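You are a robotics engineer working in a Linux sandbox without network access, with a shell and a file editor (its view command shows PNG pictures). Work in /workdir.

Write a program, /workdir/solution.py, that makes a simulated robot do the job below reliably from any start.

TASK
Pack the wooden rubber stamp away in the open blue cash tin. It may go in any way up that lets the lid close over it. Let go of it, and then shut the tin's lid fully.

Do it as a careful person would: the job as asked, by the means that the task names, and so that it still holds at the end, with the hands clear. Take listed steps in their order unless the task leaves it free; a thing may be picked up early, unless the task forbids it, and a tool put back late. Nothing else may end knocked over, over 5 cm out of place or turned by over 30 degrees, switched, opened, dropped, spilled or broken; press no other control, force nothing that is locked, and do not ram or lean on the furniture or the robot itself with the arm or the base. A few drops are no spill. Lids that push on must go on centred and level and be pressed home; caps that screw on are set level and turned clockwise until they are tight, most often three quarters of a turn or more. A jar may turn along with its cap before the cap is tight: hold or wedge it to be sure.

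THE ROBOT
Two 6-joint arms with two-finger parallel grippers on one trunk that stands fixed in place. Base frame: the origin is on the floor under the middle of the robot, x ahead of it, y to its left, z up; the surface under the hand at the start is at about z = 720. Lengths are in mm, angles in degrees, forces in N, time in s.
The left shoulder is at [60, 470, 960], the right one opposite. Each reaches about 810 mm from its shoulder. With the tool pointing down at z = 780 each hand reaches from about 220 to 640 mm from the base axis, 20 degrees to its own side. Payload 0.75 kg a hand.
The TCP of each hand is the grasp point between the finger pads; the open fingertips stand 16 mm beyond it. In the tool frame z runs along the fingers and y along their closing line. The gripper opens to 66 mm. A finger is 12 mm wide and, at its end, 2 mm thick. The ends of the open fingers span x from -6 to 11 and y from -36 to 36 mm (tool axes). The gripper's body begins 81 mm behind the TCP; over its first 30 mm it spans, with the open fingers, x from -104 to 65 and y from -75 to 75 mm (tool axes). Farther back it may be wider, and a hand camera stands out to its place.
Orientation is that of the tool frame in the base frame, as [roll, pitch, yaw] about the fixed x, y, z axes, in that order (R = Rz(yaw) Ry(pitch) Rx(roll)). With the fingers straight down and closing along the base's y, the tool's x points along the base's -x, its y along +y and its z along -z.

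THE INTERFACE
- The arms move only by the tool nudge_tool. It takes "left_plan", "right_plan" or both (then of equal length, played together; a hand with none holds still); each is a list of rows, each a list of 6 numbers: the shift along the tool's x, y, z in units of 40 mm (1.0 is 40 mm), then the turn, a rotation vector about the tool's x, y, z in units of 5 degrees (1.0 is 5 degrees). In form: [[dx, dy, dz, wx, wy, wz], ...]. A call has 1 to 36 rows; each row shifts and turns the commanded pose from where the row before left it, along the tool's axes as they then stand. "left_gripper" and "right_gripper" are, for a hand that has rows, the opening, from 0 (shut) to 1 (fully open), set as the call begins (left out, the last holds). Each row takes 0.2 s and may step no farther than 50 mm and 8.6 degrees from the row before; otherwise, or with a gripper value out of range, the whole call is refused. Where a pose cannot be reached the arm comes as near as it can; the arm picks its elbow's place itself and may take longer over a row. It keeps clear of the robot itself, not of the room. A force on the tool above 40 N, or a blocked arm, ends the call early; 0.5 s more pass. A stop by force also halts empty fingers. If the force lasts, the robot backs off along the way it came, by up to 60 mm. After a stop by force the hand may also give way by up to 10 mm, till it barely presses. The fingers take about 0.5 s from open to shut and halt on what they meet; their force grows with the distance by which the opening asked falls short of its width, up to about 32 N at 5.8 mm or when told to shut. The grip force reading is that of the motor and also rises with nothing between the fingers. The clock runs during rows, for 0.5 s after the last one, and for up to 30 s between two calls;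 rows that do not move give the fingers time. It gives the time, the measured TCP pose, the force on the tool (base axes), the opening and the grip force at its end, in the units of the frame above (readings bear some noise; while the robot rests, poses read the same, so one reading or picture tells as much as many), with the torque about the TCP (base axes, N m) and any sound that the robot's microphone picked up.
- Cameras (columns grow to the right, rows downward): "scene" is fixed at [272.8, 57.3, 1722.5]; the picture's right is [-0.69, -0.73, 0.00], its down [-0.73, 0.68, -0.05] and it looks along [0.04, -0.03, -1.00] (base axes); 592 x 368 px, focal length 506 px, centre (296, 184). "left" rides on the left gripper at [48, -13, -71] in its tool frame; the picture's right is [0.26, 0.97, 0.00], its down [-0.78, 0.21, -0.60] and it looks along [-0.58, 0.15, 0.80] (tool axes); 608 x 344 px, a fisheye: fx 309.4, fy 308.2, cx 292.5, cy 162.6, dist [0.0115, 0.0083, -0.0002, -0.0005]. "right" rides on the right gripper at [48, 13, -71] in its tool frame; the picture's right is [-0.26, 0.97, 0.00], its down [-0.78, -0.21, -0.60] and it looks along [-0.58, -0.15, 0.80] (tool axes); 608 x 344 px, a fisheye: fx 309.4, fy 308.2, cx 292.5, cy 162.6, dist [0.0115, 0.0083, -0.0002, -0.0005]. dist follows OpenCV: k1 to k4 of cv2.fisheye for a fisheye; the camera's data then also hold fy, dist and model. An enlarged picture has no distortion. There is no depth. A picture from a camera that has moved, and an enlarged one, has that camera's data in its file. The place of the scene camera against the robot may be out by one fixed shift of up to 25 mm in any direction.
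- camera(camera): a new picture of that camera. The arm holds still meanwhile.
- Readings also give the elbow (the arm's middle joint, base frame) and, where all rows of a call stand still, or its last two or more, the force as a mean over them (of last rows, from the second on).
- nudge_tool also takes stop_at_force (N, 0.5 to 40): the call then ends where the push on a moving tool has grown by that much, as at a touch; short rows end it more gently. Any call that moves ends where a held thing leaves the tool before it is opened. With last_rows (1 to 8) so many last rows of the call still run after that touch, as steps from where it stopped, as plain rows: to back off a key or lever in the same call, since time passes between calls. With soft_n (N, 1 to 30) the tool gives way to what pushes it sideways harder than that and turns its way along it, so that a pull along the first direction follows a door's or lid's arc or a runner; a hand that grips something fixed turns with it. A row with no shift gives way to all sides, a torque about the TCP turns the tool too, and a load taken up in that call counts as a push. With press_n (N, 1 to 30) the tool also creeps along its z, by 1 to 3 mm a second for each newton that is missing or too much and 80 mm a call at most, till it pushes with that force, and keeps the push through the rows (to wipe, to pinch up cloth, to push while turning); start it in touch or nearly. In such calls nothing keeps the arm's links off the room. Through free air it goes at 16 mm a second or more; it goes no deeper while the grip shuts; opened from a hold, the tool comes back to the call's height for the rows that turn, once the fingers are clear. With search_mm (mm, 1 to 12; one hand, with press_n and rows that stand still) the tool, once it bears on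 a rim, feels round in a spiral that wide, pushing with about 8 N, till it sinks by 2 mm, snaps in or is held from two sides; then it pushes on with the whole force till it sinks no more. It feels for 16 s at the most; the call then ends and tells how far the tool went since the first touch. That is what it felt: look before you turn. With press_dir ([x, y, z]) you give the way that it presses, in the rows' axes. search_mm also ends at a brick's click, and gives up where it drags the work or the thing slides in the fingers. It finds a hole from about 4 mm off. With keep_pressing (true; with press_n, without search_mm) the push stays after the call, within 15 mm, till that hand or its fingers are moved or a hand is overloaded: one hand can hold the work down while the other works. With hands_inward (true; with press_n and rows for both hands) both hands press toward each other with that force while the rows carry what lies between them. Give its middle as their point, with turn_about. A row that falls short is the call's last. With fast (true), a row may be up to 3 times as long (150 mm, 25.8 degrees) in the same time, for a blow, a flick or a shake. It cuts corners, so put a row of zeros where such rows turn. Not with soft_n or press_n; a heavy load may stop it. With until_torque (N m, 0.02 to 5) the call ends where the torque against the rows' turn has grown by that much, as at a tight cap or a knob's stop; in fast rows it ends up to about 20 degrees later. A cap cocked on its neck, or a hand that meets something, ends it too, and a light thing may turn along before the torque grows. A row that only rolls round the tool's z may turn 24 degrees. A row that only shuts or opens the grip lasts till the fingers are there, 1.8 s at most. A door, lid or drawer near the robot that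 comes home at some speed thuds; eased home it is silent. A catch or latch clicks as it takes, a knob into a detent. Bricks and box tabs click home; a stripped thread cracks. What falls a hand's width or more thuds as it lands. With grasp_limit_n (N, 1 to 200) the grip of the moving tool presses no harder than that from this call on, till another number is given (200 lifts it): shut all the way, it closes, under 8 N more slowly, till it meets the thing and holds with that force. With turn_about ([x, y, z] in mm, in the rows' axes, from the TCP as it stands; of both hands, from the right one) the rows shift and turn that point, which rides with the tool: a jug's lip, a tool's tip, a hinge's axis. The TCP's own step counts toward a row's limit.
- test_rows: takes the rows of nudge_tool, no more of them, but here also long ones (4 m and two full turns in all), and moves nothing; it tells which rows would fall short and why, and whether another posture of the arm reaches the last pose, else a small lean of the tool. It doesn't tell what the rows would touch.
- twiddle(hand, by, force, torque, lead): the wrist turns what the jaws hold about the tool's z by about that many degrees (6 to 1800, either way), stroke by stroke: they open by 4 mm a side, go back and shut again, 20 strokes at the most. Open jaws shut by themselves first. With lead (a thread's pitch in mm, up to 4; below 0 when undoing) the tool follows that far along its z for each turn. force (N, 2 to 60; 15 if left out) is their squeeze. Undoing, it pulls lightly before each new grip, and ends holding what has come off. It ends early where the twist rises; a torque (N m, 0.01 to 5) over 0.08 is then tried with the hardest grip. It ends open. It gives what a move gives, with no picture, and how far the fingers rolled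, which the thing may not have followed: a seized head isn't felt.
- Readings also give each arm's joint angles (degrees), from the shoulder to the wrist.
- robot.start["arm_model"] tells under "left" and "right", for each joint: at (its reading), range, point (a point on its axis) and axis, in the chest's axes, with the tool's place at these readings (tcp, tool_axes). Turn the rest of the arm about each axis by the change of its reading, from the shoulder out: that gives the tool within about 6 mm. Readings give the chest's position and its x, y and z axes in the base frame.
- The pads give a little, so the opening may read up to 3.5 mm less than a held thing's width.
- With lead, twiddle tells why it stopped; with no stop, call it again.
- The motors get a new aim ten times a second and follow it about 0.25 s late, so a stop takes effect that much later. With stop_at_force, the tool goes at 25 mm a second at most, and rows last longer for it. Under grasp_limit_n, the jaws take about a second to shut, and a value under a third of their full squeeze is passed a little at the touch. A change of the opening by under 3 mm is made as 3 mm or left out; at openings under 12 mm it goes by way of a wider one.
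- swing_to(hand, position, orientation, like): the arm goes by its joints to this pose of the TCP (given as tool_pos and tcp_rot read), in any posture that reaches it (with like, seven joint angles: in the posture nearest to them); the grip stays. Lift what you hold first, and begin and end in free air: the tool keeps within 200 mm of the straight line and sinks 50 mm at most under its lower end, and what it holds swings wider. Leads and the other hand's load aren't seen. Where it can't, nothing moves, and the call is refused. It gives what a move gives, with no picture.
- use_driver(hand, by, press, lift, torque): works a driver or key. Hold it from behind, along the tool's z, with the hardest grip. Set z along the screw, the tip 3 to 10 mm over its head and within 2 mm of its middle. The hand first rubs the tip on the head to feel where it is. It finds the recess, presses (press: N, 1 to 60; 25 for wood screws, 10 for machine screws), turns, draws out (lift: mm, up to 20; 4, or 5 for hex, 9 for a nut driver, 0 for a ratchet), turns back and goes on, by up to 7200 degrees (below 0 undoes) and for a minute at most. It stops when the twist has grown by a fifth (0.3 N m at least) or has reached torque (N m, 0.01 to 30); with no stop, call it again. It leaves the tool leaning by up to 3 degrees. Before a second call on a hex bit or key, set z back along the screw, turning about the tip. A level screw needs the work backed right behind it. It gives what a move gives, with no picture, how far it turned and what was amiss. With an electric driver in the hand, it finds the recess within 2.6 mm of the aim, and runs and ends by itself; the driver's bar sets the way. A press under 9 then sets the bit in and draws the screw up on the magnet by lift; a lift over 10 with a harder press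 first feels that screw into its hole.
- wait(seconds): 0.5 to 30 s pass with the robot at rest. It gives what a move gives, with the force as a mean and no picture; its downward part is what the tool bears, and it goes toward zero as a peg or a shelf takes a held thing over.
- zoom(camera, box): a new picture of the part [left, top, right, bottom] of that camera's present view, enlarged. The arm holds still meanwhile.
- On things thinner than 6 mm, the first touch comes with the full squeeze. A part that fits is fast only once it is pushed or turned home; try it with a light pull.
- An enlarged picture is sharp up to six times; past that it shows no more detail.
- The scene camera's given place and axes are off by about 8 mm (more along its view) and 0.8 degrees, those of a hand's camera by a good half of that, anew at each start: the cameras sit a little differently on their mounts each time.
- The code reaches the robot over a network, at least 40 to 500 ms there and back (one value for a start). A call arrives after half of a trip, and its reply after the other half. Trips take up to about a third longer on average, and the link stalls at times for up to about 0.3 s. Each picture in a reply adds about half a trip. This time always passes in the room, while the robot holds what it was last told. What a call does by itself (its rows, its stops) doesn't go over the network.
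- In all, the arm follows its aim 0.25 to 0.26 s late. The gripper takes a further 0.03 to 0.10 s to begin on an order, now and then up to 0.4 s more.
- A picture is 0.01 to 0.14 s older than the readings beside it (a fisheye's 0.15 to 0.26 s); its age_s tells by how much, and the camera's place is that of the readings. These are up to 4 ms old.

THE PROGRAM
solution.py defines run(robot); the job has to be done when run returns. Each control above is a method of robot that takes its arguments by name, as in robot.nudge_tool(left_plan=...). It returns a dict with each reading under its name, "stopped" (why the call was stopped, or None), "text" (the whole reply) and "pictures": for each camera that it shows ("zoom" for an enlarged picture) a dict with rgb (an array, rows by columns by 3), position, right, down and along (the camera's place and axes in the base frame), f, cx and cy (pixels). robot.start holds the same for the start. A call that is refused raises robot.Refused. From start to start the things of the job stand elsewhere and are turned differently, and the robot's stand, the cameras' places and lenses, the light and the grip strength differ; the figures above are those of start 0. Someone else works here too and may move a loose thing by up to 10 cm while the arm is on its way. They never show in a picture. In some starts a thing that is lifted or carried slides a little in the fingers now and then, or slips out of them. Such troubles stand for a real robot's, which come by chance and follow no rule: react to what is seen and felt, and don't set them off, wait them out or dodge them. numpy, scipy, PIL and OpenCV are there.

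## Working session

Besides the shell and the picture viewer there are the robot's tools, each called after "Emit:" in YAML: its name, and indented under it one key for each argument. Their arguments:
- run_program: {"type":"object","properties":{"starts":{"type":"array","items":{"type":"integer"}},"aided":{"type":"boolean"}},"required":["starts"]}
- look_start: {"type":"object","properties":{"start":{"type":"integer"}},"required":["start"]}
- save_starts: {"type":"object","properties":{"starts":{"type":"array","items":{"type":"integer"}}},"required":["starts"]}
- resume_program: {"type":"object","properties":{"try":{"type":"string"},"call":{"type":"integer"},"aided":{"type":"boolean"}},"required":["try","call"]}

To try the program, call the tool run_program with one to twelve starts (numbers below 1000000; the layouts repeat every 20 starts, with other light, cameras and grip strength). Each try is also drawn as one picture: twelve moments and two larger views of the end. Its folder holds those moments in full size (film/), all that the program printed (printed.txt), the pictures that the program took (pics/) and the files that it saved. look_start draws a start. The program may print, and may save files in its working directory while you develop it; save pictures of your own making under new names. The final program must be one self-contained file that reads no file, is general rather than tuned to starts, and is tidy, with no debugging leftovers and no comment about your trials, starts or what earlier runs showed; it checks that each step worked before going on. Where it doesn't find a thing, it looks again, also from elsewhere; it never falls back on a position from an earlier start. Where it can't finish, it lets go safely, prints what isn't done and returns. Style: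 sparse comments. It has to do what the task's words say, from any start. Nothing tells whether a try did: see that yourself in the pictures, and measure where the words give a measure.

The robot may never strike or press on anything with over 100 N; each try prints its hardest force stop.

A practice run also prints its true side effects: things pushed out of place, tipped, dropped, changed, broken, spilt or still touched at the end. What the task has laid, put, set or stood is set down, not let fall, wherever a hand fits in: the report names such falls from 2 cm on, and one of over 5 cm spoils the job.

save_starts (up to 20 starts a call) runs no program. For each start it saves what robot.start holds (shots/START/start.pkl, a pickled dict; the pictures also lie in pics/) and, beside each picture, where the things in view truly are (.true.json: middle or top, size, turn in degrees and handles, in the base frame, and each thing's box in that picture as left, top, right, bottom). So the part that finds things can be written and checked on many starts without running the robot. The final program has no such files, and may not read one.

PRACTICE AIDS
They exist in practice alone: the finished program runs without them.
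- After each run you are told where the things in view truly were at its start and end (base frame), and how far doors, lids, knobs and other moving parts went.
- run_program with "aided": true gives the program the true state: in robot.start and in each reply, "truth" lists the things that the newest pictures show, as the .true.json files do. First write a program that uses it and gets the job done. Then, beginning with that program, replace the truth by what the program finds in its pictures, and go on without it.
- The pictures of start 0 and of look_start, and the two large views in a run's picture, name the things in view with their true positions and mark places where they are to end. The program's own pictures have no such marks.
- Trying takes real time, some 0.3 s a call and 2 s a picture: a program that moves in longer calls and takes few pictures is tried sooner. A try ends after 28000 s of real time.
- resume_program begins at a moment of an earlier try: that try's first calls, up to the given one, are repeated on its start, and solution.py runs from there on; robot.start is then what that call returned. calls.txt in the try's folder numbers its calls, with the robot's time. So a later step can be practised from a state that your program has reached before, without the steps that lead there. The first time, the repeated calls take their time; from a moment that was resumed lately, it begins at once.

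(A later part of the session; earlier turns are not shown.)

```bash
cd /workdir && cat src/e_plan.py
```

```text
STAND = Box(np.zeros(3), np.eye(3), (-300, 172), (-620, 620), (700, 822))
PAD = np.array([2.5, 0, 2.0])
KNOB_WIDTH, RELEASE_OPENING = 31.0, 48.0
YAWS = turn(UP, np.arange(0, 360, 20))


def penalty(value, wanted, scale):
    return (np.maximum(wanted - value, 0) / scale) ** 2


class Clutter:
    """Heights assumed for all that is not bare table: low near the job, tall farther off."""

    CELL, CORNER, SHAPE = 10.0, np.array([0.0, -900.0]), (120, 180)

    def __init__(self, view, tin, stamp):
        cells = np.moveaxis(np.indices(self.SHAPE), 0, -1) * self.CELL + self.CORNER
        points = np.dstack([cells, np.full(self.SHAPE, TABLE + 15)])
        known = tin.parts() + [STAND.corners()] + (stamp.parts() if stamp else [])
        covered = view.not_table() & ~grown(view.draw(known), 6) & ~view.hidden
        taken = sample(covered, view.project(points), -1.0)
        taken = (taken > 0.5) | ((taken < 0) & (cells[..., 0] > 400))
        away = tin.body().distance(points)
        if stamp:
            away = np.minimum(away, length(points - stamp.p))
        heights = taken * np.clip(60 + 1.5 * (away - 160), 60, 300)
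        self.tops = TABLE + ndimage.maximum_filter(heights, 5)

    def top(self, points):
        cell = np.round((points[..., :2] - self.CORNER) / self.CELL).astype(int)
        cell = np.clip(cell, 0, np.array(self.SHAPE) - 1)
        return self.tops[cell[..., 0], cell[..., 1]]


class Space:
    """What one arm has to keep clear of."""

    def __init__(self, side, boxes, clutter):
        self.side, self.boxes, self.clutter = side, boxes, clutter

    def adding(self, boxes):
        return Space(self.side, self.boxes + boxes, self.clutter)

    def hand(self, opening, held=None):
        balls = [finger_balls(opening), body_balls(self.side)]
        return np.vstack(balls + [held.balls()] if held else balls)

    def room(self, q, balls):
        """Least gaps to known things and to assumed ones. Fingertips may go near the table."""
        centres, radii = place_balls(self.side, q, balls)
        tips = radii < 8
        gaps = [box.distance(centres) for box in self.boxes] + [centres[..., 2] - TABLE + 8 * tips]
        over = centres[..., 2] - self.clutter.top(centres) + 60 * tips
        return (np.min(gaps, 0) - radii).min(-1), (over - radii).min(-1)

    def cost(self, q, balls):
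        """How awkward each posture is; infinite where it will not do."""
        cost = joint_cost(q)
        able = np.isfinite(cost)
        if able.any():
            gap, over = self.room(q[able], balls)
            cost[able] += np.where(gap > 4, penalty(gap, 18, 5) + penalty(over, 5, 15), np.inf)
        return cost

    def route(self, start, goal, balls):
        """Postures that lead to goal with room to spare, or None."""
        def rated(vias):
            path = fine_path(self.side, [start, *vias, goal], 15.0)
            gap, over = self.room(path, balls)
            if gap.min() < min(12, gap[0] - 2, gap[-1] - 2):
                return np.inf
            travel = length(np.diff(forward(self.side, path)[0], axis=0)).sum()
            return (len(path) + travel / 15 + penalty(gap, 45, 10).sum()
                    + penalty(over, 25, 15).sum())

        options = [[]]
        for rise in (50, 100, 170, 250, 330):
            a, b, m = (raised(self.side, q, rise) for q in (start, goal, (start + goal) / 2))
            options += [[a], [b], [m], [a, b]]
        costs = [rated(vias) for vias in options]
        rng = np.random.default_rng(0)
        for attempt in range(600):
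            best = int(np.argmin(costs))
            if np.isfinite(costs[best]) and (best == 0 or attempt >= 80):
                break
            base, scatter = (options[best], 1) if np.isfinite(costs[best]) else (options[12], 2.5)
            noise = rng.normal(size=(len(base), 6)) * [8, 8, 10, 25, 20, 25] * scatter
            options.append(list(np.clip(base + noise, JOINT_LOW, JOINT_HIGH)))
            costs.append(rated(options[-1]))
        best = int(np.argmin(costs))
        return options[best] + [goal] if np.isfinite(costs[best]) else None


def joint_cost(q):
    room, bend = joint_room(q), np.nan_to_num(np.abs(q[..., 4]))
    return np.where((room > 0) & (bend > 7), penalty(room, 14, 7) + penalty(bend, 22, 8), np.inf)


def chain_cost(q):
    """Cost of the wrist's spin along chains of nearby poses."""
    spin = np.nan_to_num(np.abs(np.diff(q, axis=-2)).max((-1, -2)), nan=999.0)
    return np.where(spin < 50, penalty(-spin, -20, 15), np.inf)


def raised(side, q, rise):
    p, R, _ = forward(side, q)
    shoulder = SHOULDER * [1, side, 1]
    wrist = p - HAND * R[:, 2] + rise * UP - shoulder
    wrist *= min(1, 570 / length(wrist))
    arm = joints_for(side, shoulder + wrist + HAND * R[:, 2], R, 1)[:3]
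    return np.clip(np.r_[arm, q[3:]], JOINT_LOW, JOINT_HIGH)


def fine_path(side, postures, step):
    """Even steps through the postures; a turn of one degree counts as 4 mm."""
    dense = np.vstack([np.linspace(a, b, 20) for a, b in zip(postures, postures[1:])])
    p, R, _ = forward(side, dense)
    sizes = np.max([length(np.diff(p, axis=0)), 4 * length(turn_vector(inverse(R[:-1]) @ R[1:])),
                    3 * np.abs(np.diff(dense, axis=0)).max(1)], 0)
    along = np.r_[0, np.cumsum(sizes + 1e-9)]
    at = np.linspace(0, along[-1], int(np.ceil(along[-1] / step)) + 1)
    return np.column_stack([np.interp(at, along, joint) for joint in dense.T])


def both_bends(side, p, R):
    """Joint angles of chains of poses, first with one bend of the wrist, then with the other."""
    R = np.broadcast_to(R, p.shape + (3,))
    return np.concatenate([joints_for(side, p, R, bend) for bend in (1, -1)])


def cheapest(bounds, full_cost, limit=np.inf):
    """Least full cost under limit and its index, trying candidates in order of their bounds."""
    order, found = np.argsort(bounds), None
    for k in range(0, len(order), 250):
        batch = order[k:k + 250]
        batch = batch[bounds[batch] < limit]
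        if not len(batch):
            break
        costs = full_cost(batch)
        if costs.min() < limit:
            limit, found = costs.min(), batch[costs.argmin()]
    return limit, found


def grasp_chain(knob, R):
    """TCP places for looking, gripping and having lifted."""
    grip, along = knob - R @ PAD, R[..., 2]
    return np.stack([grip - 60 * along + 8 * UP, grip, grip - 15 * along + 45 * UP], -2)


def grasp_turns(stamp):
    """Tool axes that take the knob with the fingers side by side."""
    heading, lean, flip = combinations(range(0, 360, 15), (0, 15, 30, 40, 50, 58, 66), (0, 180)).T
    across = stamp.R[:, 0 if stamp.upright() else 2]
    heading = heading + np.degrees(np.arctan2(across[1], across[0]))
    R = turn(UP, heading) @ turn(EY, -lean) @ DOWNWARD @ turn(UP, flip)
    _, skew, toward = (stamp.R[:, 2] @ R).T
    return R[(np.abs(skew) < 0.3) & (toward < 0.55) & ((lean > 0) | (flip == 0))]


def grasp_costs(space, stamp, points, R):
    """Costs and postures of grasps at these points, with either bend of the wrist."""
    q = both_bends(space.side, grasp_chain(points, R), R[:, None])
    return space.cost(q, space.hand(stamp.approach_opening())).max(1) + chain_cost(q), q


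def grasps(spaces, stamp):
    """All ways to take the stamp, best first: (cost, space, postures, stamp in the tool's axes)."""
    R, found = grasp_turns(stamp), []
    for space in spaces:
        costs, q = grasp_costs(space, stamp, stamp.grip_point(), R)
        for k in np.flatnonzero(np.isfinite(costs)):
            held = stamp.seen_from(*forward(space.side, q[k, 1])[:2])
            found.append((costs[k] + 8 * abs(held.R[1, 2]), space, q[k], held))
    return sorted(found, key=lambda grasp: grasp[0])


def lying_turns():
    """Turns in which the stamp may be let go so that it settles lying, and what each costs."""
    rolls = [r + d for r in (90, 270) for d in (-16, 0, 16)] + [0, 180]
    heading, rise, roll = combinations(range(0, 360, 15), (5, 12, 20), rolls).T
    off_flat = np.abs(roll % 180 - 90)
    cost = (rise / 10) ** 2 + np.where(off_flat > 45, 9, off_flat / 6)
    return turn(UP, heading) @ turn(EY, 90 - rise) @ turn(UP, roll), cost


def plan_release(space, held, turns, turn_costs, spots, spot_cost, start, limit):
    """The cheapest way to set the held stamp on one of the spots: (cost, postures) or None."""
    R = turns @ held.R.T
    steep = R[:, 2, 2] < -0.4
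    R, turn_costs = R[steep], turn_costs[steep]
    if not len(R) or not len(spots):
        return None
    extent = held.extremes() @ inverse(R)
    middle = (extent.min(1) + extent.max(1)) / 2
    middle[:, 2] = extent[..., 2].min(1)
    p = spots[:, None] - middle
    base = (turn_costs + spot_cost(p[:, :, None] + extent)).ravel()
    able = np.flatnonzero(base < limit)
    if not len(able):
        return None
    chain = p.reshape(-1, 1, 3)[able] + np.outer([80, 40, 0], UP)
    q = both_bends(space.side, chain, R[able % len(R), None])
    base = np.tile(base[able], 2) + chain_cost(q)
    if start is not None:
        base += np.nan_to_num(np.abs(q[:, 0] - start).max(1)) / 150
    balls = space.hand(RELEASE_OPENING)
    cost, k = cheapest(base + joint_cost(q).max(1),
                       lambda batch: base[batch] + space.cost(q[batch], balls).max(1), limit)
    return None if k is None else (cost, q[k])


def plan_packing(space, tin, held, start=None, limit=np.inf):
    def wall_cost(points):
        local = np.abs((points - tin.p) @ tin.R[:, :2])
        gap = ([tin.HALF_X - 3, tin.HALF_Y - 3] - local).min((-1, -2))
        return np.where(gap > 7, penalty(gap, 22, 6), np.inf)

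    turns, costs = lying_turns()
    spots = combinations(np.linspace(-72, 72, 7), np.linspace(-36, 36, 5), [tin.FLOOR])
    spots = tin.p + spots @ tin.R.T
    return plan_release(space, held, tin.R @ turns, costs, spots, wall_cost, start, limit)


def plan_pick(spaces, tin, stamp, plan_next, limit=np.inf):
    """The grasp that goes best with the release after it: (cost, side, postures) or None."""
    best = None
    for cost, space, q, held in grasps(spaces, stamp):
        if cost + 0.5 >= limit:
            break
        release = plan_next(space, tin, held, q[-1], limit - cost - 0.2)
        if release:
            limit = cost + release[0]
            best = (limit, space.side, q)
    return best


def clear_of_tin(tin, spots):
    return (tin.body().distance(spots) > 75) & (tin.lid()[0].distance(spots + 180 * UP) > 90)


def free_spots(clutter, tin):
    spots = combinations(range(260, 580, 40), range(-280, 281, 40), [TABLE])
    around = spots[:, None] + combinations((-35, 0, 35), (-35, 0, 35), [0])
    return spots[(clutter.top(around) <= TABLE).all(1) & clear_of_tin(tin, spots)]


def plan_aside(space, tin, held, start):
    """A way to put the held stamp on a free spot nearby, standing if that can be done."""
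    spots, (lying, costs) = free_spots(space.clutter, tin), lying_turns()
    away = length(spots - forward(space.side, start)[0])[:, None] / 80
    turns, costs = np.vstack([YAWS, lying]), np.r_[np.zeros(len(YAWS)), costs + 3]
    return plan_release(space, held, turns, costs, spots, lambda points: away, start, np.inf)


class Stopover:
    """Free spots on the table, rated by how well a hand could pack the stamp from there."""

    def __init__(self, spaces, tin, stamp):
        self.turns, self.spots = YAWS @ stamp.R, free_spots(spaces[0].clutter, tin)
        self.costs = np.full((len(self.spots), len(YAWS)), np.inf)
        if not len(self.spots):
            return
        under = np.r_[stamp.middle[:2], stamp.lowest()]
        points = (self.spots[:, None] + YAWS @ (stamp.grip_point() - under)).reshape(-1, 3)
        turns = grasp_turns(stamp)
        square = np.abs(turns[:, :, 1] @ stamp.R[:, :2])
        for space, R in itertools.product(spaces, turns[square.max(1) > 0.99]):
            packing = plan_packing(space, tin, stamp.seen_from(stamp.grip_point() - R @ PAD, R),
                                   limit=min(self.costs.min() + 3, 20))
            if packing:
                tiled = np.tile(YAWS @ R, (len(self.spots), 1, 1))
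                costs = grasp_costs(space, stamp, points, tiled)[0].reshape(2, *self.costs.shape)
                self.costs = np.minimum(self.costs, packing[0] + costs.min(0))
        self.costs += length(self.spots - under)[:, None] / 150

    def plan(self, space, tin, held, start, limit=np.inf):
        costs = np.where(clear_of_tin(tin, self.spots)[:, None], self.costs, np.inf)
        return plan_release(space, held, self.turns, np.zeros(len(self.turns)), self.spots,
                            lambda points: costs, start, limit)


def lid_poses(tin, rim, lower, angle, stance, out=0.0):
    """Tool poses that carry a point of the lid's rim on one finger, the other above the lid.

    stance is the tool's heading, dip and roll against the lid; lower picks the finger.
    """
    heading, dip, roll = np.moveaxis(stance, -1, 0)
    level = np.column_stack([EX, -UP, EY])
    R = turn(UP, heading) @ turn(EX, -dip) @ level @ turn(UP, roll + 90 * (1 - lower))
    depth = np.clip(30 - 0.6 * dip, 17, 42)
    touch = np.stack(np.broadcast_arrays(PAD[0], lower * FULL_OPENING / 2, 16 - depth), -1)
    p = rim - apply(R, touch) - np.asarray(out)[..., None] * turn(UP, heading)[..., 1]
    hinge, lid = tin.lid_frame(angle)
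    return hinge + apply(lid, p), lid @ R


class LidPath:
    """The open fingers slide over the lid's rim, tip it, bear it down and slide out."""

    STEPS = 12

    def __init__(self, side, rim, lower, first, last, end):
        self.side, self.rim, self.lower = side, rim, lower
        self.first, self.last, self.end = first, last, end
        self.bend = None

    def poses(self, tin, start):
        share = np.r_[0, np.linspace(0, 1, self.STEPS + 1), 1]
        out = np.r_[60, np.zeros(self.STEPS + 1), 50]
        angles = (start - 5) * (1 - share) + self.end * share
        first, last = self.first[..., None, :], self.last[..., None, :]
        stance = first + (last - first) * share[:, None]
        places, axes = lid_poses(tin, self.rim, self.lower, angles, stance, out)
        places[..., -1, 2] += 10
        return places, axes, angles


def lid_cost(space, tin, q, angle):
    """Cost of postures at the lid, which only the fingers may come near."""
    lids = [Tin(tin.p, tin.yaw, a).lid() for a in (angle, min(angle + 10, tin.angle))]
    return space.adding([tin.body()] + lids[0] + lids[1]).cost(q, body_balls(space.side))


def plan_lid(spaces, tin, gap):
    """The cheapest path that bears the lid down until this gap is left at the finger, or None."""
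    front, edge = 2 * tin.HALF_Y + 2, tin.HALF_X
    rims = [((x, front, 0), 180) for x in (-95, -65, 65, 95)]
    rims += [((s * edge, front - 30, 0), s * 90) for s in (-1, 1)]
    best, limit = None, np.inf
    for space, (rim, inward), lower, bend in itertools.product(spaces, rims, (1, -1), (1, -1)):
        end = np.degrees(gap / rim[1])

        def able(stances, angle):
            taste = (stances[:, 0] / 25) ** 2 + (stances[:, 2] / 15) ** 2
            stances = stances + [inward, 0, 0]
            q = joints_for(space.side, *lid_poses(tin, rim, lower, angle, stances), bend)
            cost = lid_cost(space, tin, q, angle)
            keep = cost + taste < limit
            return stances[keep], taste[keep], cost[keep]

        turns, rolls = (-30, -15, 0, 15, 30), (-15, 0, 15)
        first, taste_a, cost_a = able(combinations(turns, (-12, 0, 12, 25), rolls), tin.angle - 5)
        last, taste_b, cost_b = able(combinations(turns, (30, 37), rolls), end)
        a, b = np.indices((len(first), len(last))).reshape(2, -1)
        taste = taste_a[a] + taste_b[b]

        def full_cost(batch):
            path = LidPath(space.side, rim, lower, first[a[batch]], last[b[batch]], end)
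            p, R, angles = path.poses(tin, tin.angle)
            q = joints_for(space.side, p, R, bend)
            costs = [lid_cost(space, tin, q[:, k], angle) for k, angle in enumerate(angles)]
            return taste[batch] + chain_cost(q) + np.max(costs, 0)

        limit, k = cheapest(taste + np.maximum(cost_a[a], cost_b[b]), full_cost, limit)
        if k is not None:
            best = LidPath(space.side, rim, lower, first[a[k]], last[b[k]], end)
            best.bend, best.cost = bend, limit
    return best


def plan_press(space, tin):
    """Shut fingers above the lid, and then on the shut lid: (cost, side, postures)."""
    x, heading, lean, roll = combinations((-80, 0, 80), range(0, 360, 30), (0, 20, 40), range(0, 360, 90)).T
    R = turn(UP, heading) @ turn(EY, -lean) @ DOWNWARD @ turn(UP, roll)
    hinge, lid = tin.lid_frame(0.0)
    shut = hinge + np.outer(x, lid[:, 0]) + lid @ [0, 130, tin.LID_DEPTH - 4] - 16 * R[..., 2]
    heights = np.outer([40 + 140 * np.tan(np.radians(tin.angle)), 0], UP)
    q = both_bends(space.side, shut[:, None] + heights, R[:, None])
    costs = space.cost(q[:, 0], space.hand(0)) + joint_cost(q[:, 1]) + chain_cost(q) + np.tile(lean, 2) / 20
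    return costs.min(), space.side, q[costs.argmin()]
```

```bash
cd /workdir && cat src/g_job.py
```

```text
class Job:
    WIDE, FINGERTIPS = (0.1, 0.0, 0.88, 0.58), (0.2, 0.06, 0.76, 0.62)
    OPEN_FROM, SHUT_UNDER = 45.0, 1.2
    ROUNDS = 16

    def __init__(self, robot):
        self.robot = robot
        mounts = {}
        for side, name in NAMES.items():
            (p, R), view = read_pose(robot.start, name), View(robot.start["pictures"][name])
            mounts[side] = R.T @ (view.p - p), R.T @ view.R
        self.belief = Belief(mounts)
        self.arms = {side: Arm(robot, side, self.belief) for side in NAMES}
        self.overview = View(robot.start["pictures"]["scene"])
        self.stamp = self.clutter = None
        self.calibrated = self.packed = self.shut = False

    @property
    def tin(self):
        return self.belief.tin()

    # Looking

    def zoom(self, camera, box):
        return self.robot.zoom(camera=camera, box=[int(v) for v in box])["pictures"]["zoom"]

    def scene_view(self, points=None):
        """A picture from above, enlarged around the points if any are given."""
        if points is None:
            view = View(self.robot.camera(camera="scene")["pictures"]["scene"])
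        else:
            self.belief.aim(self.overview)
            pixels, size = self.overview.project(points), np.array(self.overview.shape[::-1])
            low = np.clip(pixels.min(0) - 38, 0, size - 40)
            view = View(self.zoom("scene", [*low, *np.clip(pixels.max(0) + 38, low + 40, size)]))
        self.belief.aim(view)
        for arm in self.arms.values():
            centres, radii = arm.balls()
            view.hide_balls(centres, radii + 10)
            if arm.held:
                view.hidden |= grown(view.draw(arm.load().parts()), 8)
        return view

    def hand_view(self, arm, part=WIDE):
        height, width = self.robot.start["pictures"][arm.name]["rgb"].shape[:2]
        picture = self.zoom(arm.name, np.multiply(part, [width, height] * 2))
        view = View(picture, arm.side, arm.joints)
        self.belief.aim(view)
        p, R = self.belief.tool_in(view)
        view.hidden = grown(view.draw([p + f @ R.T for f in finger_parts(arm.opening)]), 6)
        view.hide_balls(*self.arms[-arm.side].balls())
        return view

    def see_tin(self, view):
        """Update the belief from a picture in which the stamp may cover part of the tin."""
        hidden = view.hidden
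        for stamp in filter(None, [self.stamp] + [arm.load() for arm in self.arms.values()]):
            view.hidden = view.hidden | grown(grown(view.draw(stamp.parts()), 20) & (view.blue < 0.2), 3)
        seen = self.belief.see_tin(view)
        view.hidden = hidden
        return seen

    def see_tin_anew(self, view, guess, shift, swing):
        """Like see_tin, for a tin that may be off the guess by about this shift and lid angle."""
        before = self.belief.mean.copy(), self.belief.cov.copy()
        self.belief.assume_tin(guess, shift, swing)
        if self.see_tin(view):
            return True
        self.belief.mean, self.belief.cov = before
        return False

    def find_tin(self):
        """Find the tin from above, where it was or wherever it is now."""
        if self.clutter and self.see_tin(self.scene_view(self.tin.corners())):
            return True
        guess = search_tin(self.scene_view())
        return bool(guess) and self.see_tin_anew(self.scene_view(guess.corners()), guess, 60, 4)

    def find_tin_by_hand(self):
        """Look out over the table with each hand's camera, from high above it."""
        for heading, arm in itertools.product((45, 20, 70), self.arms.values()):
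            arm.follow([np.array([heading, 5, 60, 0, 95, heading], float)], 28.0)
            view = self.hand_view(arm)
            arm.follow([arm.PARK], 28.0)
            guess = search_tin(view)
            if guess and self.see_tin_anew(view, guess, 60, 4):
                return True
        return False

    def tin_stayed(self, view=None):
        """Whether the tin is still about where it was; the belief follows it if it is not."""
        before = self.tin.corners()
        if view is None:
            self.find_tin()
        elif not self.see_tin(view):
            if not self.find_tin():
                raise Setback("the tin is not where it was")
            self.see_tin(view)
        return length(self.tin.corners() - before).max() < 12

    def stamp_in(self, view):
        """What looks most like the stamp: (score, stamp). Blobs seen from above are enlarged."""
        tin, best = self.tin, (0.0, None)
        found = [(view.on_plane(centroid(blob), TABLE + 30), blob) for blob in wooden_blobs(view, tin)]
        for spot, blob in sorted(found, key=lambda f: length(f[0] - tin.p))[:5]:
            likely, close = np.clip(1.5 - length(spot - tin.p) / 850, 0, 1), view
            if best[0] > 0.7 or likely < 0.6:
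                break
            if not view.side:
                close = self.scene_view(spot[None])
                blob = min(wooden_blobs(close, tin), default=None,
                           key=lambda b: length(centroid(b) - close.project(spot)))
            if blob is not None:
                close.hide_before(tin.walls() + tin.lid(), spot)
                score, stamp = search_stamp(close, blob, tin)
                best = max(best, (likely * score, stamp), key=lambda b: b[0])
                log("stamp?", spot, round(score, 2), round(likely, 2))  # DEV
                dump("search", close, blob=blob, tin=tin)  # DEV
                show(close, stamp.parts() if stamp else [], "stamp")  # DEV
        return best

    def find_stamp(self):
        """Look from above, then with the hands' cameras from several places."""
        best, tin = self.stamp_in(self.overview), self.tin
        spots = [tin.p, tin.p - 200 * tin.R[:, 1], *combinations((330, 560), (-250, 0, 250), [TABLE])]
        if best[0] > 0.4:
            spots.insert(0, best[1].p)
        for spot in spots:
            if best[0] > 0.62:
                break
            arm = self.arms[1 if spot[1] < 0 else -1]
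            if self.go_and_face(arm, spot):
                best = max(best, self.stamp_in(self.hand_view(arm)), key=lambda b: b[0])
        return best[1] if best[0] > 0.45 else None

    def go_and_face(self, arm, spot, unlike=None):
        """Bring the hand's camera to a clear view of the spot from well above it."""
        self.park(self.arms[-arm.side])
        space = self.space(arm.side)
        heading, lean, roll, distance = combinations(range(0, 360, 30), (0, 15, 30, 45),
                                                     range(0, 360, 45), (220, 270)).T
        R = turn(UP, heading) @ turn(EY, -lean) @ DOWNWARD @ turn(UP, roll)
        p = spot + 50 * UP - distance[:, None] * R[..., 2] - 25 * R[..., 0]
        sight = np.linspace(spot + 20 * UP, p + R @ self.belief.mounts[arm.side][0], 25)
        blocked = penalty(self.tin.lid()[0].distance(sight).min(0), 35, 15)
        q = both_bends(arm.side, p, R)
        cost = joint_cost(q) + np.tile(lean / 30 + blocked, 2)
        able = np.flatnonzero(np.isfinite(cost))
        if not len(able):
            return False
        q, (gap, over) = q[able], space.room(q[able], space.hand(FULL_OPENING))
        cost = cost[able] + penalty(gap, 70, 10) + penalty(over, 40, 15)
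        cost += np.abs(q - arm.posture()).max(1) / 60
        if unlike is not None:
            cost += penalty(np.abs(q - unlike)[:, 3:].sum(1), 150, 30)
        arm.travel(space, q[cost.argmin()])
        return True

    def calibrate(self):
        """Tie the arms and all cameras together by looking at the fingertips and at the tin."""
        for arm in self.arms.values():
            seen, last = 0, None
            for _ in range(4):
                if seen == 2 or not self.go_and_face(arm, self.tin.p, last):
                    break
                self.belief.see_fingers(self.hand_view(arm, self.FINGERTIPS), arm.opening)
                view, last = self.hand_view(arm), arm.posture()
                seen += self.see_tin(view) or (self.find_tin() and self.see_tin(view))
            self.park(arm)
        self.calibrated = True

    def look_around(self):
        """With both arms out of the way, find the tin and what else is about."""
        self.park_both()
        if not (self.find_tin() or self.find_tin_by_hand()):
            raise Setback("the tin was not found")
        self.overview = self.scene_view()
        self.clutter = Clutter(self.overview, self.tin, self.stamp)

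    def survey(self):
        """See how far the job has got."""
        self.look_around()
        if not self.calibrated:
            self.calibrate()
            self.look_around()
        self.shut = self.tin.angle < self.SHUT_UNDER
        if self.tin.angle > self.OPEN_FROM:
            self.stamp = self.find_stamp()
            self.packed = bool(self.stamp) and self.tin.holds(self.stamp)
            if self.stamp is None:
                raise Setback("the stamp was not found")
            self.clutter = Clutter(self.overview, self.tin, self.stamp)
        log_state(self)  # DEV

    # Moving

    def space(self, side, with_tin=True, with_stamp=True):
        boxes, other = [STAND], self.arms[-side]
        if other.parked():
            centres, radii = other.balls()
            spans = zip((centres - radii[:, None]).min(0), (centres + radii[:, None]).max(0))
            boxes.append(Box(np.zeros(3), np.eye(3), *spans))
        if with_tin:
            boxes += self.tin.walls() + self.tin.lid()
        if with_stamp and self.stamp:
            boxes.append(self.stamp.box())
        return Space(side, boxes, self.clutter)

    def park(self, arm):
        if not arm.parked() and self.clutter:
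            arm.travel(self.space(arm.side), arm.PARK)
        elif not arm.parked():
            arm.follow([raised(arm.side, arm.posture(), 30), arm.PARK], 28.0)
        if not arm.in_step:
            arm.get_in_step()

    def park_both(self):
        for arm in sorted(self.arms.values(), key=lambda a: a.pose()[0][2]):
            self.park(arm)

    def back_off(self, arm):
        """Get the hand out of a tight place: up with a load, else back along the fingers."""
        space = self.space(arm.side)
        if space.room(arm.posture(), space.hand(arm.opening, arm.held))[0] < 12:
            p, R = arm.pose()
            arm.move(p + (50 * UP if arm.held else 10 * UP - 45 * R[:, 2]), R, step=6.0)

    def recover(self):
        """Get the hands free and empty."""
        for arm in self.arms.values():
            if arm.held:
                arm.grip(0)
                if arm.opening < 8:
                    arm.held = None
            if self.clutter and not arm.parked():
                with contextlib.suppress(Setback):
                    self.back_off(arm)
            if arm.held:
                self.set_down(arm, plan_aside)

    # The stamp

    def move_stamp(self):
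        """Carry the stamp into the tin or, if that is awkward, to a better place to start from."""
        self.park_both()
        spaces = [self.space(side, with_stamp=False) for side in self.arms]
        pick, plan = plan_pick(spaces, self.tin, self.stamp, plan_packing), plan_packing
        if pick is None or pick[0] > 8:
            stopover = Stopover(spaces, self.tin, self.stamp)
            other = plan_pick(spaces, self.tin, self.stamp, stopover.plan, pick[0] - 4 if pick else np.inf)
            if other:
                pick, plan = other, stopover.plan
        if pick is None:
            raise Setback("neither hand can bring the stamp to the tin")
        log("PLAN", plan.__name__, pick[:2], pick[2][1])  # DEV
        arm = self.arms[pick[1]]
        self.pick_up(arm, pick[2])
        self.set_down(arm, plan)

    def pick_up(self, arm, postures):
        arm.open_to(self.stamp.approach_opening())
        R, planned = forward(arm.side, postures[1])[1], self.stamp
        arm.travel(self.space(arm.side), postures[0])
        if not self.tin_stayed():
            raise Setback("the tin has been moved")
        for short in (25, 0):
            view = self.hand_view(arm)
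            view.hide_before(self.tin.walls() + self.tin.lid(), self.stamp.middle)
            self.stamp = refit_stamp(view, self.stamp, np.diag([7, 7, 4, 1.5, 1.5, 6]), 4)
            if self.stamp is None or self.stamp.shift_from(planned) > 28:
                score, seen = self.stamp_in(self.scene_view())
                self.stamp = seen if score > 0.45 else self.stamp
                raise Setback("the stamp is not where it was")
            _, grip, lifted = grasp_chain(self.stamp.grip_point(), R)
            arm.move(grip - short * R[:, 2], R, within=3 if short else 1.8)
        arm.grip(0)
        log("opening", arm.opening)  # DEV
        if abs(arm.opening - KNOB_WIDTH + 1.5) > 5:
            self.let_go(arm, 20 * UP - 40 * R[:, 2])
            raise Setback("the fingers did not get the knob")
        held = self.stamp.seen_from(*arm.pose())
        arm.held, self.stamp = Stamp(held.p - held.knob[1] * EY, held.R), None
        arm.move(lifted, R)

    def check_grip(self, arm, view):
        """See how the stamp sits in the fingers now."""
        if arm.opening < 8:
            raise Setback("the stamp slipped out")
        p, R = self.belief.tool_in(view)
        spread = np.kron(np.eye(2), R) * [3, 1.5, 3, 4, 15, 4]
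        stamp = refit_stamp(view, arm.held.carried_by(p, R), spread, 12)
        if stamp:
            arm.held = stamp.seen_from(p, R)

    def set_down(self, arm, plan):
        """Carry the stamp over the place that the plan picks, look again, and set it there."""
        self.check_grip(arm, self.hand_view(arm))
        self.find_tin()
        for _ in range(5):
            space, planned = self.space(arm.side), arm.held
            release = plan(space, self.tin, planned, arm.posture())
            if release is None:
                raise Setback("there is no way to set the stamp down as it is held")
            log("RELEASE", round(release[0], 1), release[1][-1])  # DEV
            arm.travel(space, release[1][0])
            view = self.hand_view(arm)
            self.check_grip(arm, view)
            if self.tin_stayed(view if plan is plan_packing else None) and arm.held.shift_from(planned) < 10:
                break
        else:
            raise Setback("the tin or the stamp keeps shifting")
        p, R, _ = forward(arm.side, release[1][-1])
        ground = planned.carried_by(p, R).lowest()

        def place(height):
            return p + (ground + height - arm.held.carried_by(p, R).lowest()) * UP

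        arm.move(place(60), R, within=4)
        arm.move(place(18), R, within=3)
        self.check_grip(arm, self.hand_view(arm))
        arm.move(place(0), R, within=2, step=4.0)
        log_state(self)  # DEV
        self.let_go(arm, 80 * UP)

    def let_go(self, arm, away):
        p, R = arm.pose()
        self.stamp = arm.load() or self.stamp
        arm.grip(RELEASE_OPENING)
        arm.held = None
        arm.move(p + away, R)

    # The lid

    def close_lid(self):
        self.park_both()
        spaces = [self.space(side, False, False) for side in self.arms]
        paths = (plan_lid(spaces, self.tin, gap) for gap in (19, 35, 60, 100, 160))
        path = next(filter(None, paths), None)
        if path is None:
            raise Setback("neither hand can reach the lid")
        log("LID", path.side, path.rim, path.first, path.last, path.lower, round(path.cost, 1))  # DEV
        arm, start = self.arms[path.side], self.tin.angle
        arm.open_to(FULL_OPENING)
        places, axes, angles = path.poses(self.tin, start)
        arm.travel(self.space(arm.side), joints_for(arm.side, places[0], axes[0], path.bend))
        if not (self.tin_stayed() and self.tin_stayed(self.hand_view(arm))):
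            raise Setback("the tin has been moved")
        places, axes, _ = path.poses(self.tin, start)
        arm.move(places[0], axes[0], within=4)
        arm.move(places[1], axes[1], within=4)
        arm.glide(places[2:-3], axes[2:-3], 8.0)
        self.watch_lid(arm, angles[-4], 6)
        places, axes, _ = path.poses(self.tin, start)
        arm.glide(places[-3:-1], axes[-3:-1], 6.0)
        arm.correct(places[-2], 2.5)
        log_state(self)  # DEV
        arm.move(places[-2:].mean(0), axes[-1], step=3.0)
        self.watch_lid(arm, 0, 3)
        log_state(self)  # DEV
        if self.tin.angle > self.SHUT_UNDER:
            # The fingertip may still be caught behind the wall.
            places[-1, 2] += 14
            arm.move(arm.pose()[0] + 14 * UP, axes[-1], step=4.0)
        arm.move(places[-1], axes[-1], step=6.0)
        self.watch_lid(arm, 0, 3)

    def watch_lid(self, arm, angle, swing):
        guess = Tin(self.tin.p, self.tin.yaw, angle)
        if not self.see_tin_anew(self.hand_view(arm), guess, 4, swing):
            self.belief.assume_tin(guess, 4, swing)

    def press_lid(self):
        """Press home a lid that has stayed ajar."""
        self.park_both()
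        plans = [plan_press(self.space(side), self.tin) for side in self.arms]
        cost, side, postures = min(plans, key=lambda plan: plan[0])
        if not np.isfinite(cost):
            raise Setback("neither hand can reach the lid")
        arm, (places, axes, _) = self.arms[side], forward(side, postures)
        log("PRESS", side, cost)  # DEV
        arm.open_to(0)
        arm.travel(self.space(side), postures[0])
        arm.move(places[1], axes[1], within=6, step=4.0)
        arm.move(places[0], axes[0])
        self.go_and_face(arm, self.tin.p + self.tin.HALF_Y * self.tin.R[:, 1])
        self.watch_lid(arm, 0, 1)

    # The whole job

    def next_step(self):
        """Do what is due; False when nothing is left that can be done."""
        self.recover()
        self.survey()
        if self.tin.angle > self.OPEN_FROM and not self.packed:
            self.move_stamp()
        elif self.tin.angle > self.OPEN_FROM:
            self.close_lid()
        elif self.packed and not self.shut:
            self.press_lid()
        else:
            return False
        return True

    def give_up(self):
        for arm in self.arms.values():
            if arm.held:
                with contextlib.suppress(Setback):
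                    self.set_down(arm, plan_aside)
            if arm.held:
                p, R = arm.pose()
                with contextlib.suppress(Setback):
                    arm.move(p + (TABLE + 5 - arm.load().lowest()) * UP, R, step=5.0)
                with contextlib.suppress(Setback):
                    self.let_go(arm, 80 * UP)
        with contextlib.suppress(Setback, self.robot.Refused):
            self.park_both()

    def work(self):
        for _ in range(self.ROUNDS):
            try:
                if not self.next_step():
                    break
            except (Setback, self.robot.Refused) as setback:
                print(f"Setback: {setback}")
                log("SETBACK", setback)  # DEV
        if self.packed and self.shut:
            print("Done: the stamp lies in the tin and the lid is shut.")
            return
        self.give_up()
        undone = [] if self.packed else ["the stamp is not packed in the tin"]
        undone += [] if self.shut else ["the lid is not shut"]
        print("Not done: " + " and ".join(undone) + ".")


def run(robot):
    log_begin(robot)  # DEV
    Job(robot).work()
```

```bash
cd /workdir && cat src/f_arm.py && cat src/c_vision.py
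```

```text
class Setback(Exception):
    """A step did not go as planned; look again and retry."""


class Arm:
    """One arm, steered in joint space. Postures and poses are the true ones, not the readings."""

    PARK = np.array([16.0, -34.0, 113.0, 0.0, 101.0, 16.0])

    def __init__(self, robot, side, belief):
        self.robot, self.side, self.belief = robot, side, belief
        self.name, self.held = NAMES[side], None
        self.read(robot.start)
        self.command, self.in_step = self.joints, True

    def read(self, reply):
        self.reply, self.opening = reply, reply[self.name + "_opening"]
        told = np.delete(np.array(reply[self.name + "_joint angles"], float), 2)
        solved = nearest_joints(self.side, *read_pose(reply, self.name), told)
        self.joints = solved if np.abs(solved - told).max() < 6 else told

    def posture(self):
        return self.joints + self.belief.offsets(self.side)

    def pose(self):
        return forward(self.side, self.posture())[:2]

    def load(self):
        return self.held and self.held.carried_by(*self.pose())

    def parked(self):
        return np.abs(self.posture() - self.PARK).max() < 10

    def balls(self):
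        hand = np.vstack([finger_balls(self.opening), body_balls(self.side)])
        centres, radii = place_balls(self.side, self.posture(), hand)
        upper = np.linspace(SHOULDER * [1, self.side, 1], centres[-1], 8)
        return np.vstack([centres, upper]), np.r_[radii, np.full(8, 45.0)]

    def send(self, rows, **options):
        for k in range(0, len(rows), 36):
            try:
                self.read(self.robot.nudge_tool(**{self.name + "_plan": rows[k:k + 36]}, **options))
                log_move(self)  # DEV
                trouble = self.reply["stopped"]
            except self.robot.Refused as refusal:
                trouble = f"refused: {refusal}"
            if trouble:
                self.command, self.in_step = self.joints, False
                raise Setback(f"{self.name} arm: {trouble}")

    def get_in_step(self):
        """After a stop the commanded pose is unknown; a swing sets it to the measured one."""
        pose = {"position": self.reply[self.name + "_tool_pos"],
                "orientation": self.reply[self.name + "_tcp_rot"],
                "like": self.reply[self.name + "_joint angles"]}
        self.in_step = True
        self.read(self.robot.swing_to(hand=self.name, **pose))
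        self.command = self.joints

    def grip(self, opening):
        self.send([[0.0] * 6] * 4, **{self.name + "_gripper": float(opening / FULL_OPENING)})

    def open_to(self, opening):
        if abs(self.opening - opening) > 3:
            self.grip(opening)

    def with_lead(self, path):
        """Commands that run ahead of a path by the play that friction leaves in each joint."""
        lead, commands = self.command - path[0], [self.command]
        for q, change in zip(path[1:], np.diff(path, axis=0)):
            reach = UPPER_ARM[0] + FOREARM * np.sin(np.radians([q[1], q[1] + q[2]])).sum()
            wanted = np.where(change > 0, [0.15, 0.0012 * reach, 0.3, 0.2, 0.2, 0.2],
                              [-0.15, -0.004 * reach, -0.1, -0.2, -0.3, -0.2])
            span = np.where((wanted - lead) * change > 0, 0.4, 4.0)
            lead = lead + (wanted - lead) * np.minimum(np.abs(change) / span, 1)
            commands.append(q + lead)
        return np.array(commands)

    def follow(self, postures, step):
        """Go through postures in steps of this size, easing in and out."""
        path = fine_path(self.side, [self.posture(), *postures], step)
        if len(path) > 2:
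            path = np.vstack([path[0], 0.6 * path[0] + 0.4 * path[1], path[1:-1],
                              0.4 * path[-2] + 0.6 * path[-1], path[-1]])
        commands = self.with_lead(path - self.belief.offsets(self.side))
        commands = np.vstack([commands[0]] + [fine_path(self.side, pair, 32.0)[1:]
                                              for pair in zip(commands, commands[1:])])
        places, axes, _ = forward(self.side, commands)
        shifts = apply(inverse(axes[:-1]), np.diff(places, axis=0))
        turns = turn_vector(inverse(axes[:-1]) @ axes[1:])
        self.command = commands[-1]
        self.send(np.hstack([shifts / 40, turns / 5]).tolist() + [[0.0] * 6])
        log("     err", self.pose()[0] - forward(self.side, postures[-1])[0], (self.posture() - postures[-1]))  # DEV

    def travel(self, space, goal):
        """Go to a posture, around whatever is in the way."""
        for _ in range(3):
            route = space.route(self.posture(), goal, space.hand(self.opening, self.held))
            if route is None:
                raise Setback(f"there is no free way for the {self.name} arm")
            self.follow(route, 22.0 if self.held else 28.0)
            (p, R), (place, axes, _) = self.pose(), forward(self.side, goal)
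            if length(p - place) < 25 and length(turn_vector(R @ axes.T)) < 5:
                return
            self.command, self.in_step = self.joints, False
        raise Setback(f"the {self.name} arm did not get where it was sent")

    def glide(self, places, axes, step=10.0):
        """Go through nearby poses."""
        postures = [self.posture()]
        for p, R in zip(places, axes):
            q = nearest_joints(self.side, p, R, postures[-1])
            if not np.abs(q - postures[-1]).max() < 70 or joint_room(q) < -5:
                raise Setback(f"the {self.name} arm cannot reach")
            postures.append(q)
        self.follow(postures[1:], step)

    def move(self, p, R, within=np.inf, step=10.0):
        """Go straight to a pose."""
        here, axes = self.pose()
        shares = np.linspace(0, 1, 2 + int(length(p - here) / 15))[1:]
        self.glide(here + np.outer(shares, p - here), turn(turn_vector(R @ axes.T), shares) @ axes, step)
        self.correct(p, within)

    def correct(self, p, within):
        """Take out the error that the soft joints leave, but do not lean on anything."""
        allowance = 25.0
        for _ in range(5):
            q, here = self.posture(), self.pose()[0]
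            allowance -= length(p - here)
            if length(p - here) < within or allowance < 0:
                break
            slopes = forward(self.side, q + np.eye(6)[:3])[0] - here
            self.follow([q + np.r_[np.linalg.solve(slopes.T, p - here), 0, 0, 0]], 6.0)


class View:
    """An undistorted picture with its camera; side is the hand's, or 0 for the scene camera."""

    def __init__(self, picture, side=0, joints=None):
        self.side, self.joints = side, joints
        self.rgb = np.asarray(picture["rgb"])
        self.p = np.array(picture["position"], float)
        axes = np.column_stack([picture[k] for k in ("right", "down", "along")])
        self.R = Rotation.from_matrix(axes).as_matrix()
        self.given = self.p, self.R
        self.f = picture["f"]
        self.centre = np.array([picture["cx"], picture["cy"]], float)
        self.shape = self.rgb.shape[:2]
        self.log = np.log(cv2.GaussianBlur(self.rgb.astype(np.float32), (0, 0), 0.8) + 12)
        self.hidden = np.zeros(self.shape, bool)
        red, green, blue = np.moveaxis(self.log, -1, 0)
        grey = (np.abs(red - blue - 0.1) < 0.25) & (green > 4.4) & (green < 5.4)
        if grey.sum() < 500:
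            grey[:] = True
        self.table_light = np.median(green[grey])
        self.warmth = red - blue - np.median((red - blue)[grey])
        self.yellow = green - blue - np.median((green - blue)[grey])
        self.blue = np.clip((-self.warmth - 0.08) / 0.3, 0, 1)
        self.warm = np.clip(self.warmth, -0.7, 0.6) / 0.28
        hue = self.yellow / np.maximum(self.warmth, 0.01)
        self.wood = (self.warmth > 0.1) & (hue > 0.35) & (hue < 1.1)

    def project(self, points):
        local = (points - self.p) @ self.R
        return self.centre + self.f * local[..., :2] / np.maximum(local[..., 2:], 5.0)

    def rays(self, pixels):
        flat = (np.asarray(pixels, float) - self.centre) / self.f
        return flat @ self.R[:, :2].T + self.R[:, 2]

    def on_plane(self, pixels, z):
        rays = self.rays(pixels)
        return self.p + rays * (z - self.p[2]) / np.minimum(rays[..., 2:], -1e-3)

    def scale(self):
        """Pixels per mm on the table under the camera."""
        return self.f / (self.p[2] - TABLE - 30)

    def not_table(self):
        light = cv2.GaussianBlur(self.log[..., 1], (0, 0), 1.5) - self.table_light
        tint = np.hypot(*(cv2.GaussianBlur(c, (0, 0), 1.5) for c in (self.warmth, self.yellow)))
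        return ndimage.binary_opening((tint > 0.16) | (light > 0.4) | (light < -0.6), iterations=2)

    def draw(self, parts):
        mask = np.zeros(self.shape, np.uint8)
        for part in parts:
            hull = cv2.convexHull(np.round(self.project(part) * 8).astype(np.int32))
            cv2.fillConvexPoly(mask, hull, 1, shift=3)
        return mask > 0

    def hide_balls(self, centres, radii):
        shell = unit(combinations(*[(-1, 0, 1)] * 3))
        ahead = (centres - self.p) @ self.R[:, 2] > radii
        self.hidden |= self.draw(centres[ahead, None] + radii[ahead, None, None] * shell)

    def hide_before(self, boxes, point):
        """Hide what the boxes cover of a thing at this point."""
        rays = self.rays(np.moveaxis(np.indices(self.shape)[::-1], 0, -1))
        depth = (point - self.p) @ self.R[:, 2]
        covered = np.zeros(self.shape, bool)
        for box in boxes:
            origin, local = (self.p - box.centre) @ box.R, rays @ box.R + 1e-9
            a, b = (-box.half - origin) / local, (box.half - origin) / local
            enter, leave = np.minimum(a, b).max(-1), np.maximum(a, b).min(-1)
            covered |= (enter < leave) & (enter > 0) & (enter < depth)
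        self.hidden |= grown(grown(covered, 6 * self.f / depth) & (self.blue > 0.2), 2)


def grown(mask, pixels):
    return cv2.distanceTransform((~mask).astype(np.uint8), cv2.DIST_L2, 3) <= pixels


def sample(image, pixels, outside=0.0):
    pixels = pixels.astype(np.float32)
    return cv2.remap(image.astype(np.float32), pixels[..., 0], pixels[..., 1], cv2.INTER_LINEAR,
                     borderMode=cv2.BORDER_CONSTANT, borderValue=outside)


def outline(view, parts, spacing):
    """Points on the outline of convex parts, as (corner, corner, share), and their normals."""
    pixels = view.project(np.vstack(parts))
    ahead = (np.vstack(parts) - view.p) @ view.R[:, 2] > 5
    starts = np.cumsum([0] + [len(part) for part in parts])
    hulls = [lo + cv2.convexHull(pixels[lo:hi].astype(np.float32), returnPoints=False)[:, 0]
             for lo, hi in zip(starts, starts[1:])]
    first, second, share, normal, walls = [], [], [], [], []
    for a in hulls:
        b = np.roll(a, -1)
        edges = pixels[b] - pixels[a]
        outward = unit(edges[:, ::-1] * [1, -1])
        ends = np.cumsum(length(edges))
        at = np.arange(spacing / 2, ends[-1], max(spacing, ends[-1] / 1500))
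        k = np.searchsorted(ends, at)
        first.append(a[k])
        second.append(b[k])
        share.append(1 - (ends[k] - at) / length(edges)[k])
        normal.append(outward[k])
        walls.append((outward, (outward * pixels[a]).sum(1)))
    first, second, share, normal = map(np.concatenate, (first, second, share, normal))
    share = share[:, None]
    points = pixels[first] * (1 - share) + pixels[second] * share
    keep = ahead[first] & ahead[second] & (points > 0).all(1) & (points < view.shape[::-1]).all(1)
    for outward, offset in walls:
        keep &= ((points + 0.7 * normal) @ outward.T - offset).max(1) > 0
    return first[keep], second[keep], share[keep], normal[keep]


def find_edges(view, colour, points, normal, reach):
    """How far out along each normal the colour ends, and how sharply."""
    offsets = np.arange(-reach - 5, reach + 6)
    lines = points[:, None] + normal[:, None] * offsets[:, None]
    blocked = ndimage.maximum_filter1d(sample(view.hidden, lines, 1.0), 7, axis=1) > 0
    fall = -3.8 * ndimage.gaussian_filter1d(sample(colour, lines), 1.3, axis=1, order=1)
    fall[blocked] = 0
    peaks = np.minimum(fall, 1) * (fall == ndimage.maximum_filter1d(fall, 5, axis=1))
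    k = 5 + np.argmax((peaks * np.exp(-0.5 * (offsets / reach) ** 2))[:, 5:-5], axis=1)
    before, peak, after = (fall[np.arange(len(k)), k + d] for d in (-1, 0, 1))
    fine = np.clip(0.5 * (after - before) / np.maximum(2 * peak - before - after, 1e-3), -1, 1)
    return offsets[k] + fine, np.clip((peak - 0.15) / 0.4, 0, 1), ~blocked[:, reach + 5]


def fit_outline(view, colour, model, start, reaches):
    """Fit model(x) to the picture, x being a standard normal guess: (match, x, covariance)."""
    x = np.array(start, float)
    prior = np.eye(len(x))
    for reach in reaches:
        first, second, share, normal = outline(view, model(x), 3.0)
        if len(first) < 12:
            return 0.0, x, prior

        def points(values):
            corners = view.project(np.vstack(model(values)))
            return corners[first] * (1 - share) + corners[second] * share

        now = points(x)
        gap, sharp, seen = find_edges(view, colour, now, normal, reach)
        J = np.column_stack([((points(x + 0.01 * e) - now) * normal).sum(1) / 0.01 for e in prior])
        step = np.zeros(len(x))
        for scale in (reach, reach / 2, reach / 4, reach / 4):
            weight = 0.2 * sharp / (1 + ((gap - J @ step) / max(scale, 1.2)) ** 2) ** 2
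            H = J.T @ (J * weight[:, None]) + prior
            step = np.linalg.solve(H, J.T @ (weight * gap) - x)
        x = x + step
    tolerance = np.clip(1.2 * view.f / length(model(x)[0][0] - view.p), 2.5, 4)
    good = seen & (sharp > 0.25) & (np.abs(gap - J @ step) < tolerance)
    return good.sum() / max(seen.sum(), 30), x, np.linalg.inv(H)


def best_fit(view, colour, model, size, enough, tries):
    """Fit from the expected pose, then from others around it until the match is enough."""
    best = fit_outline(view, colour, model, np.zeros(size), (12, 8, 5, 4))
    rng = np.random.default_rng(0)
    for k in range(tries):
        if best[0] >= enough:
            break
        start = rng.normal(size=size) * min(k, 1)
        other = fit_outline(view, colour, model, start, (40, 28, 18, 12, 8, 5, 4))
        best = max(best, other, key=lambda fit: fit[0] - 0.025 * length(fit[1]))
    return best


def blobs(mask, least, most):
    """Connected parts of a mask with an area in the range given, largest first."""
    _, labels, stats, _ = cv2.connectedComponentsWithStats(mask.astype(np.uint8))
    areas = stats[:, cv2.CC_STAT_AREA]
    return [ndimage.binary_fill_holes(labels == k) for k in np.argsort(-areas)
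            if k and least <= areas[k] <= most]


def centroid(mask):
    m = cv2.moments(mask.astype(np.uint8), True)
    return np.array([m["m10"], m["m01"]]) / max(m["m00"], 1)


def overlap(view, parts, blob):
    drawn, blob = view.draw(parts) & ~view.hidden, blob & ~view.hidden
    return (drawn & blob).sum() / max((drawn | blob).sum(), 1)


def slide_onto(view, parts, blob):
    """The level shift that lays the parts over a blob, and how well they then cover it."""
    middle, goal = np.vstack(parts).mean(0), centroid(blob)
    shift = view.on_plane(goal, middle[2]) - middle
    for _ in range(3):
        drawn = view.draw([part + shift for part in parts]) & ~view.hidden
        if drawn.any():
            shift += view.on_plane(goal, middle[2]) - view.on_plane(centroid(drawn), middle[2])
    return overlap(view, [part + shift for part in parts], blob), shift


def search_tin(view):
    """The tin, anywhere in the picture and at any turn, or None."""
    area = 4 * Tin.HALF_X * Tin.HALF_Y * view.scale() ** 2
    mask = ndimage.binary_opening((view.blue > 0.4) & ~view.hidden)
    guesses = []
    for blob in blobs(ndimage.binary_closing(mask, iterations=2), 0.2 * area, 6 * area)[:2]:
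        for yaw, angle in itertools.product(range(0, 360, 10), (Tin.WIDE_OPEN, 0)):
            cover, shift = slide_onto(view, Tin((0, 0), yaw, angle).parts(), blob)
            guesses.append((cover, Tin(shift, yaw, angle), blob))
    best, found, spread = 0.5, None, np.array([20, 20, 8, 4, 20])
    for _, guess, blob in sorted(guesses, key=lambda g: -g[0])[:8]:
        def model(x):
            return [part + x[4] * spread[4] * UP for part in guess.changed(x * spread).parts()]

        match, x, _ = fit_outline(view, view.blue, model, np.zeros(5), (16, 12, 8, 5, 4, 3))
        score = match * overlap(view, model(x), blob)
        if score > best:
            best, found = score, guess.changed(x * spread)
    return found


def wooden_blobs(view, tin):
    """Blobs with the colour and roughly the size of the stamp, on the table or in the tin."""
    scale, level = view.scale(), np.full(view.shape, 0.13)
    inside = ~grown(~view.draw(tin.parts()), 5 * scale)
    if inside.any():
        level[inside] = np.clip(np.percentile(view.warmth[inside], 70) + 0.2, -0.25, 0)
    mask = (view.warmth > level) & ~view.hidden
    mask &= inside | (view.log[..., 0] > view.table_light - 0.6)
    mask = ~grown(~grown(mask, 1.2 * scale), 1.2 * scale)
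    mask = grown(~grown(~ndimage.binary_fill_holes(mask), 3 * scale), 3 * scale)
    return [blob for blob in blobs(mask, 350 * scale ** 2, 6000 * scale ** 2)
            if view.wood[blob].mean() > 0.25 and view.log[..., 0][blob].mean() > view.table_light - 0.2]


def search_stamp(view, blob, tin):
    """The stamp that shows as this blob, standing or lying: (score, stamp)."""
    spot = view.on_plane(centroid(blob), TABLE + 25)
    ground = TABLE + (tin.FLOOR if tin.body().distance(spot) < 0 else 0)
    attitudes = [(np.eye(3), 180), (turn(EX, 90), 360), (turn(EY, 108), 360)]
    best = (0.0, None)
    for attitude, yaws in attitudes:
        guesses = []
        for yaw in range(0, yaws, 15):
            R = turn(UP, yaw) @ attitude
            p = (ground - Stamp(np.zeros(3), R).lowest()) * UP
            cover, shift = slide_onto(view, Stamp(p, R).parts(), blob)
            guesses.append((cover, Stamp(p + shift, R)))
        spread = np.array([8, 8, 3, 1, 1, 10])
        for _, guess in sorted(guesses, key=lambda g: -g[0])[:3]:
            match, x, _ = fit_outline(view, view.warm, lambda x: guess.changed(x * spread).parts(),
                                      np.zeros(6), (14, 10, 7, 5, 4))
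            stamp = guess.changed(x * spread)
            in_picture = sample(np.ones(view.shape), view.project(stamp.extremes()[None])).mean()
            score = match * overlap(view, stamp.parts(), blob) * in_picture
            best = max(best, (score, stamp), key=lambda b: b[0])
    return best


def refit_stamp(view, stamp, spread, tries):
    """The stamp near this pose, or None; spread maps standard guesses to its changes."""
    match, x, _ = best_fit(view, view.warm, lambda x: stamp.changed(spread @ x).parts(), 6, 0.75, tries)
    found = stamp.changed(spread @ x)
    shown = view.draw(found.parts()) & ~view.hidden
    log("refit", round(match, 2), round(view.wood[shown].sum() / max(shown.sum(), 1), 2), spread @ x)  # DEV
    dump("refit", view, stamp=stamp, spread=spread, tries=tries)  # DEV
    show(view, found.parts(), "refit")  # DEV
    return found if match > 0.55 and view.wood[shown].sum() > 0.35 * shown.sum() else None


def finger_parts(opening, sections=FINGER_SECTIONS):
    return [np.vstack([combinations(x, side * (opening / 2 + np.array(y)), [z])
                       for x, y, z in sections]) for side in (-1, 1)]
```

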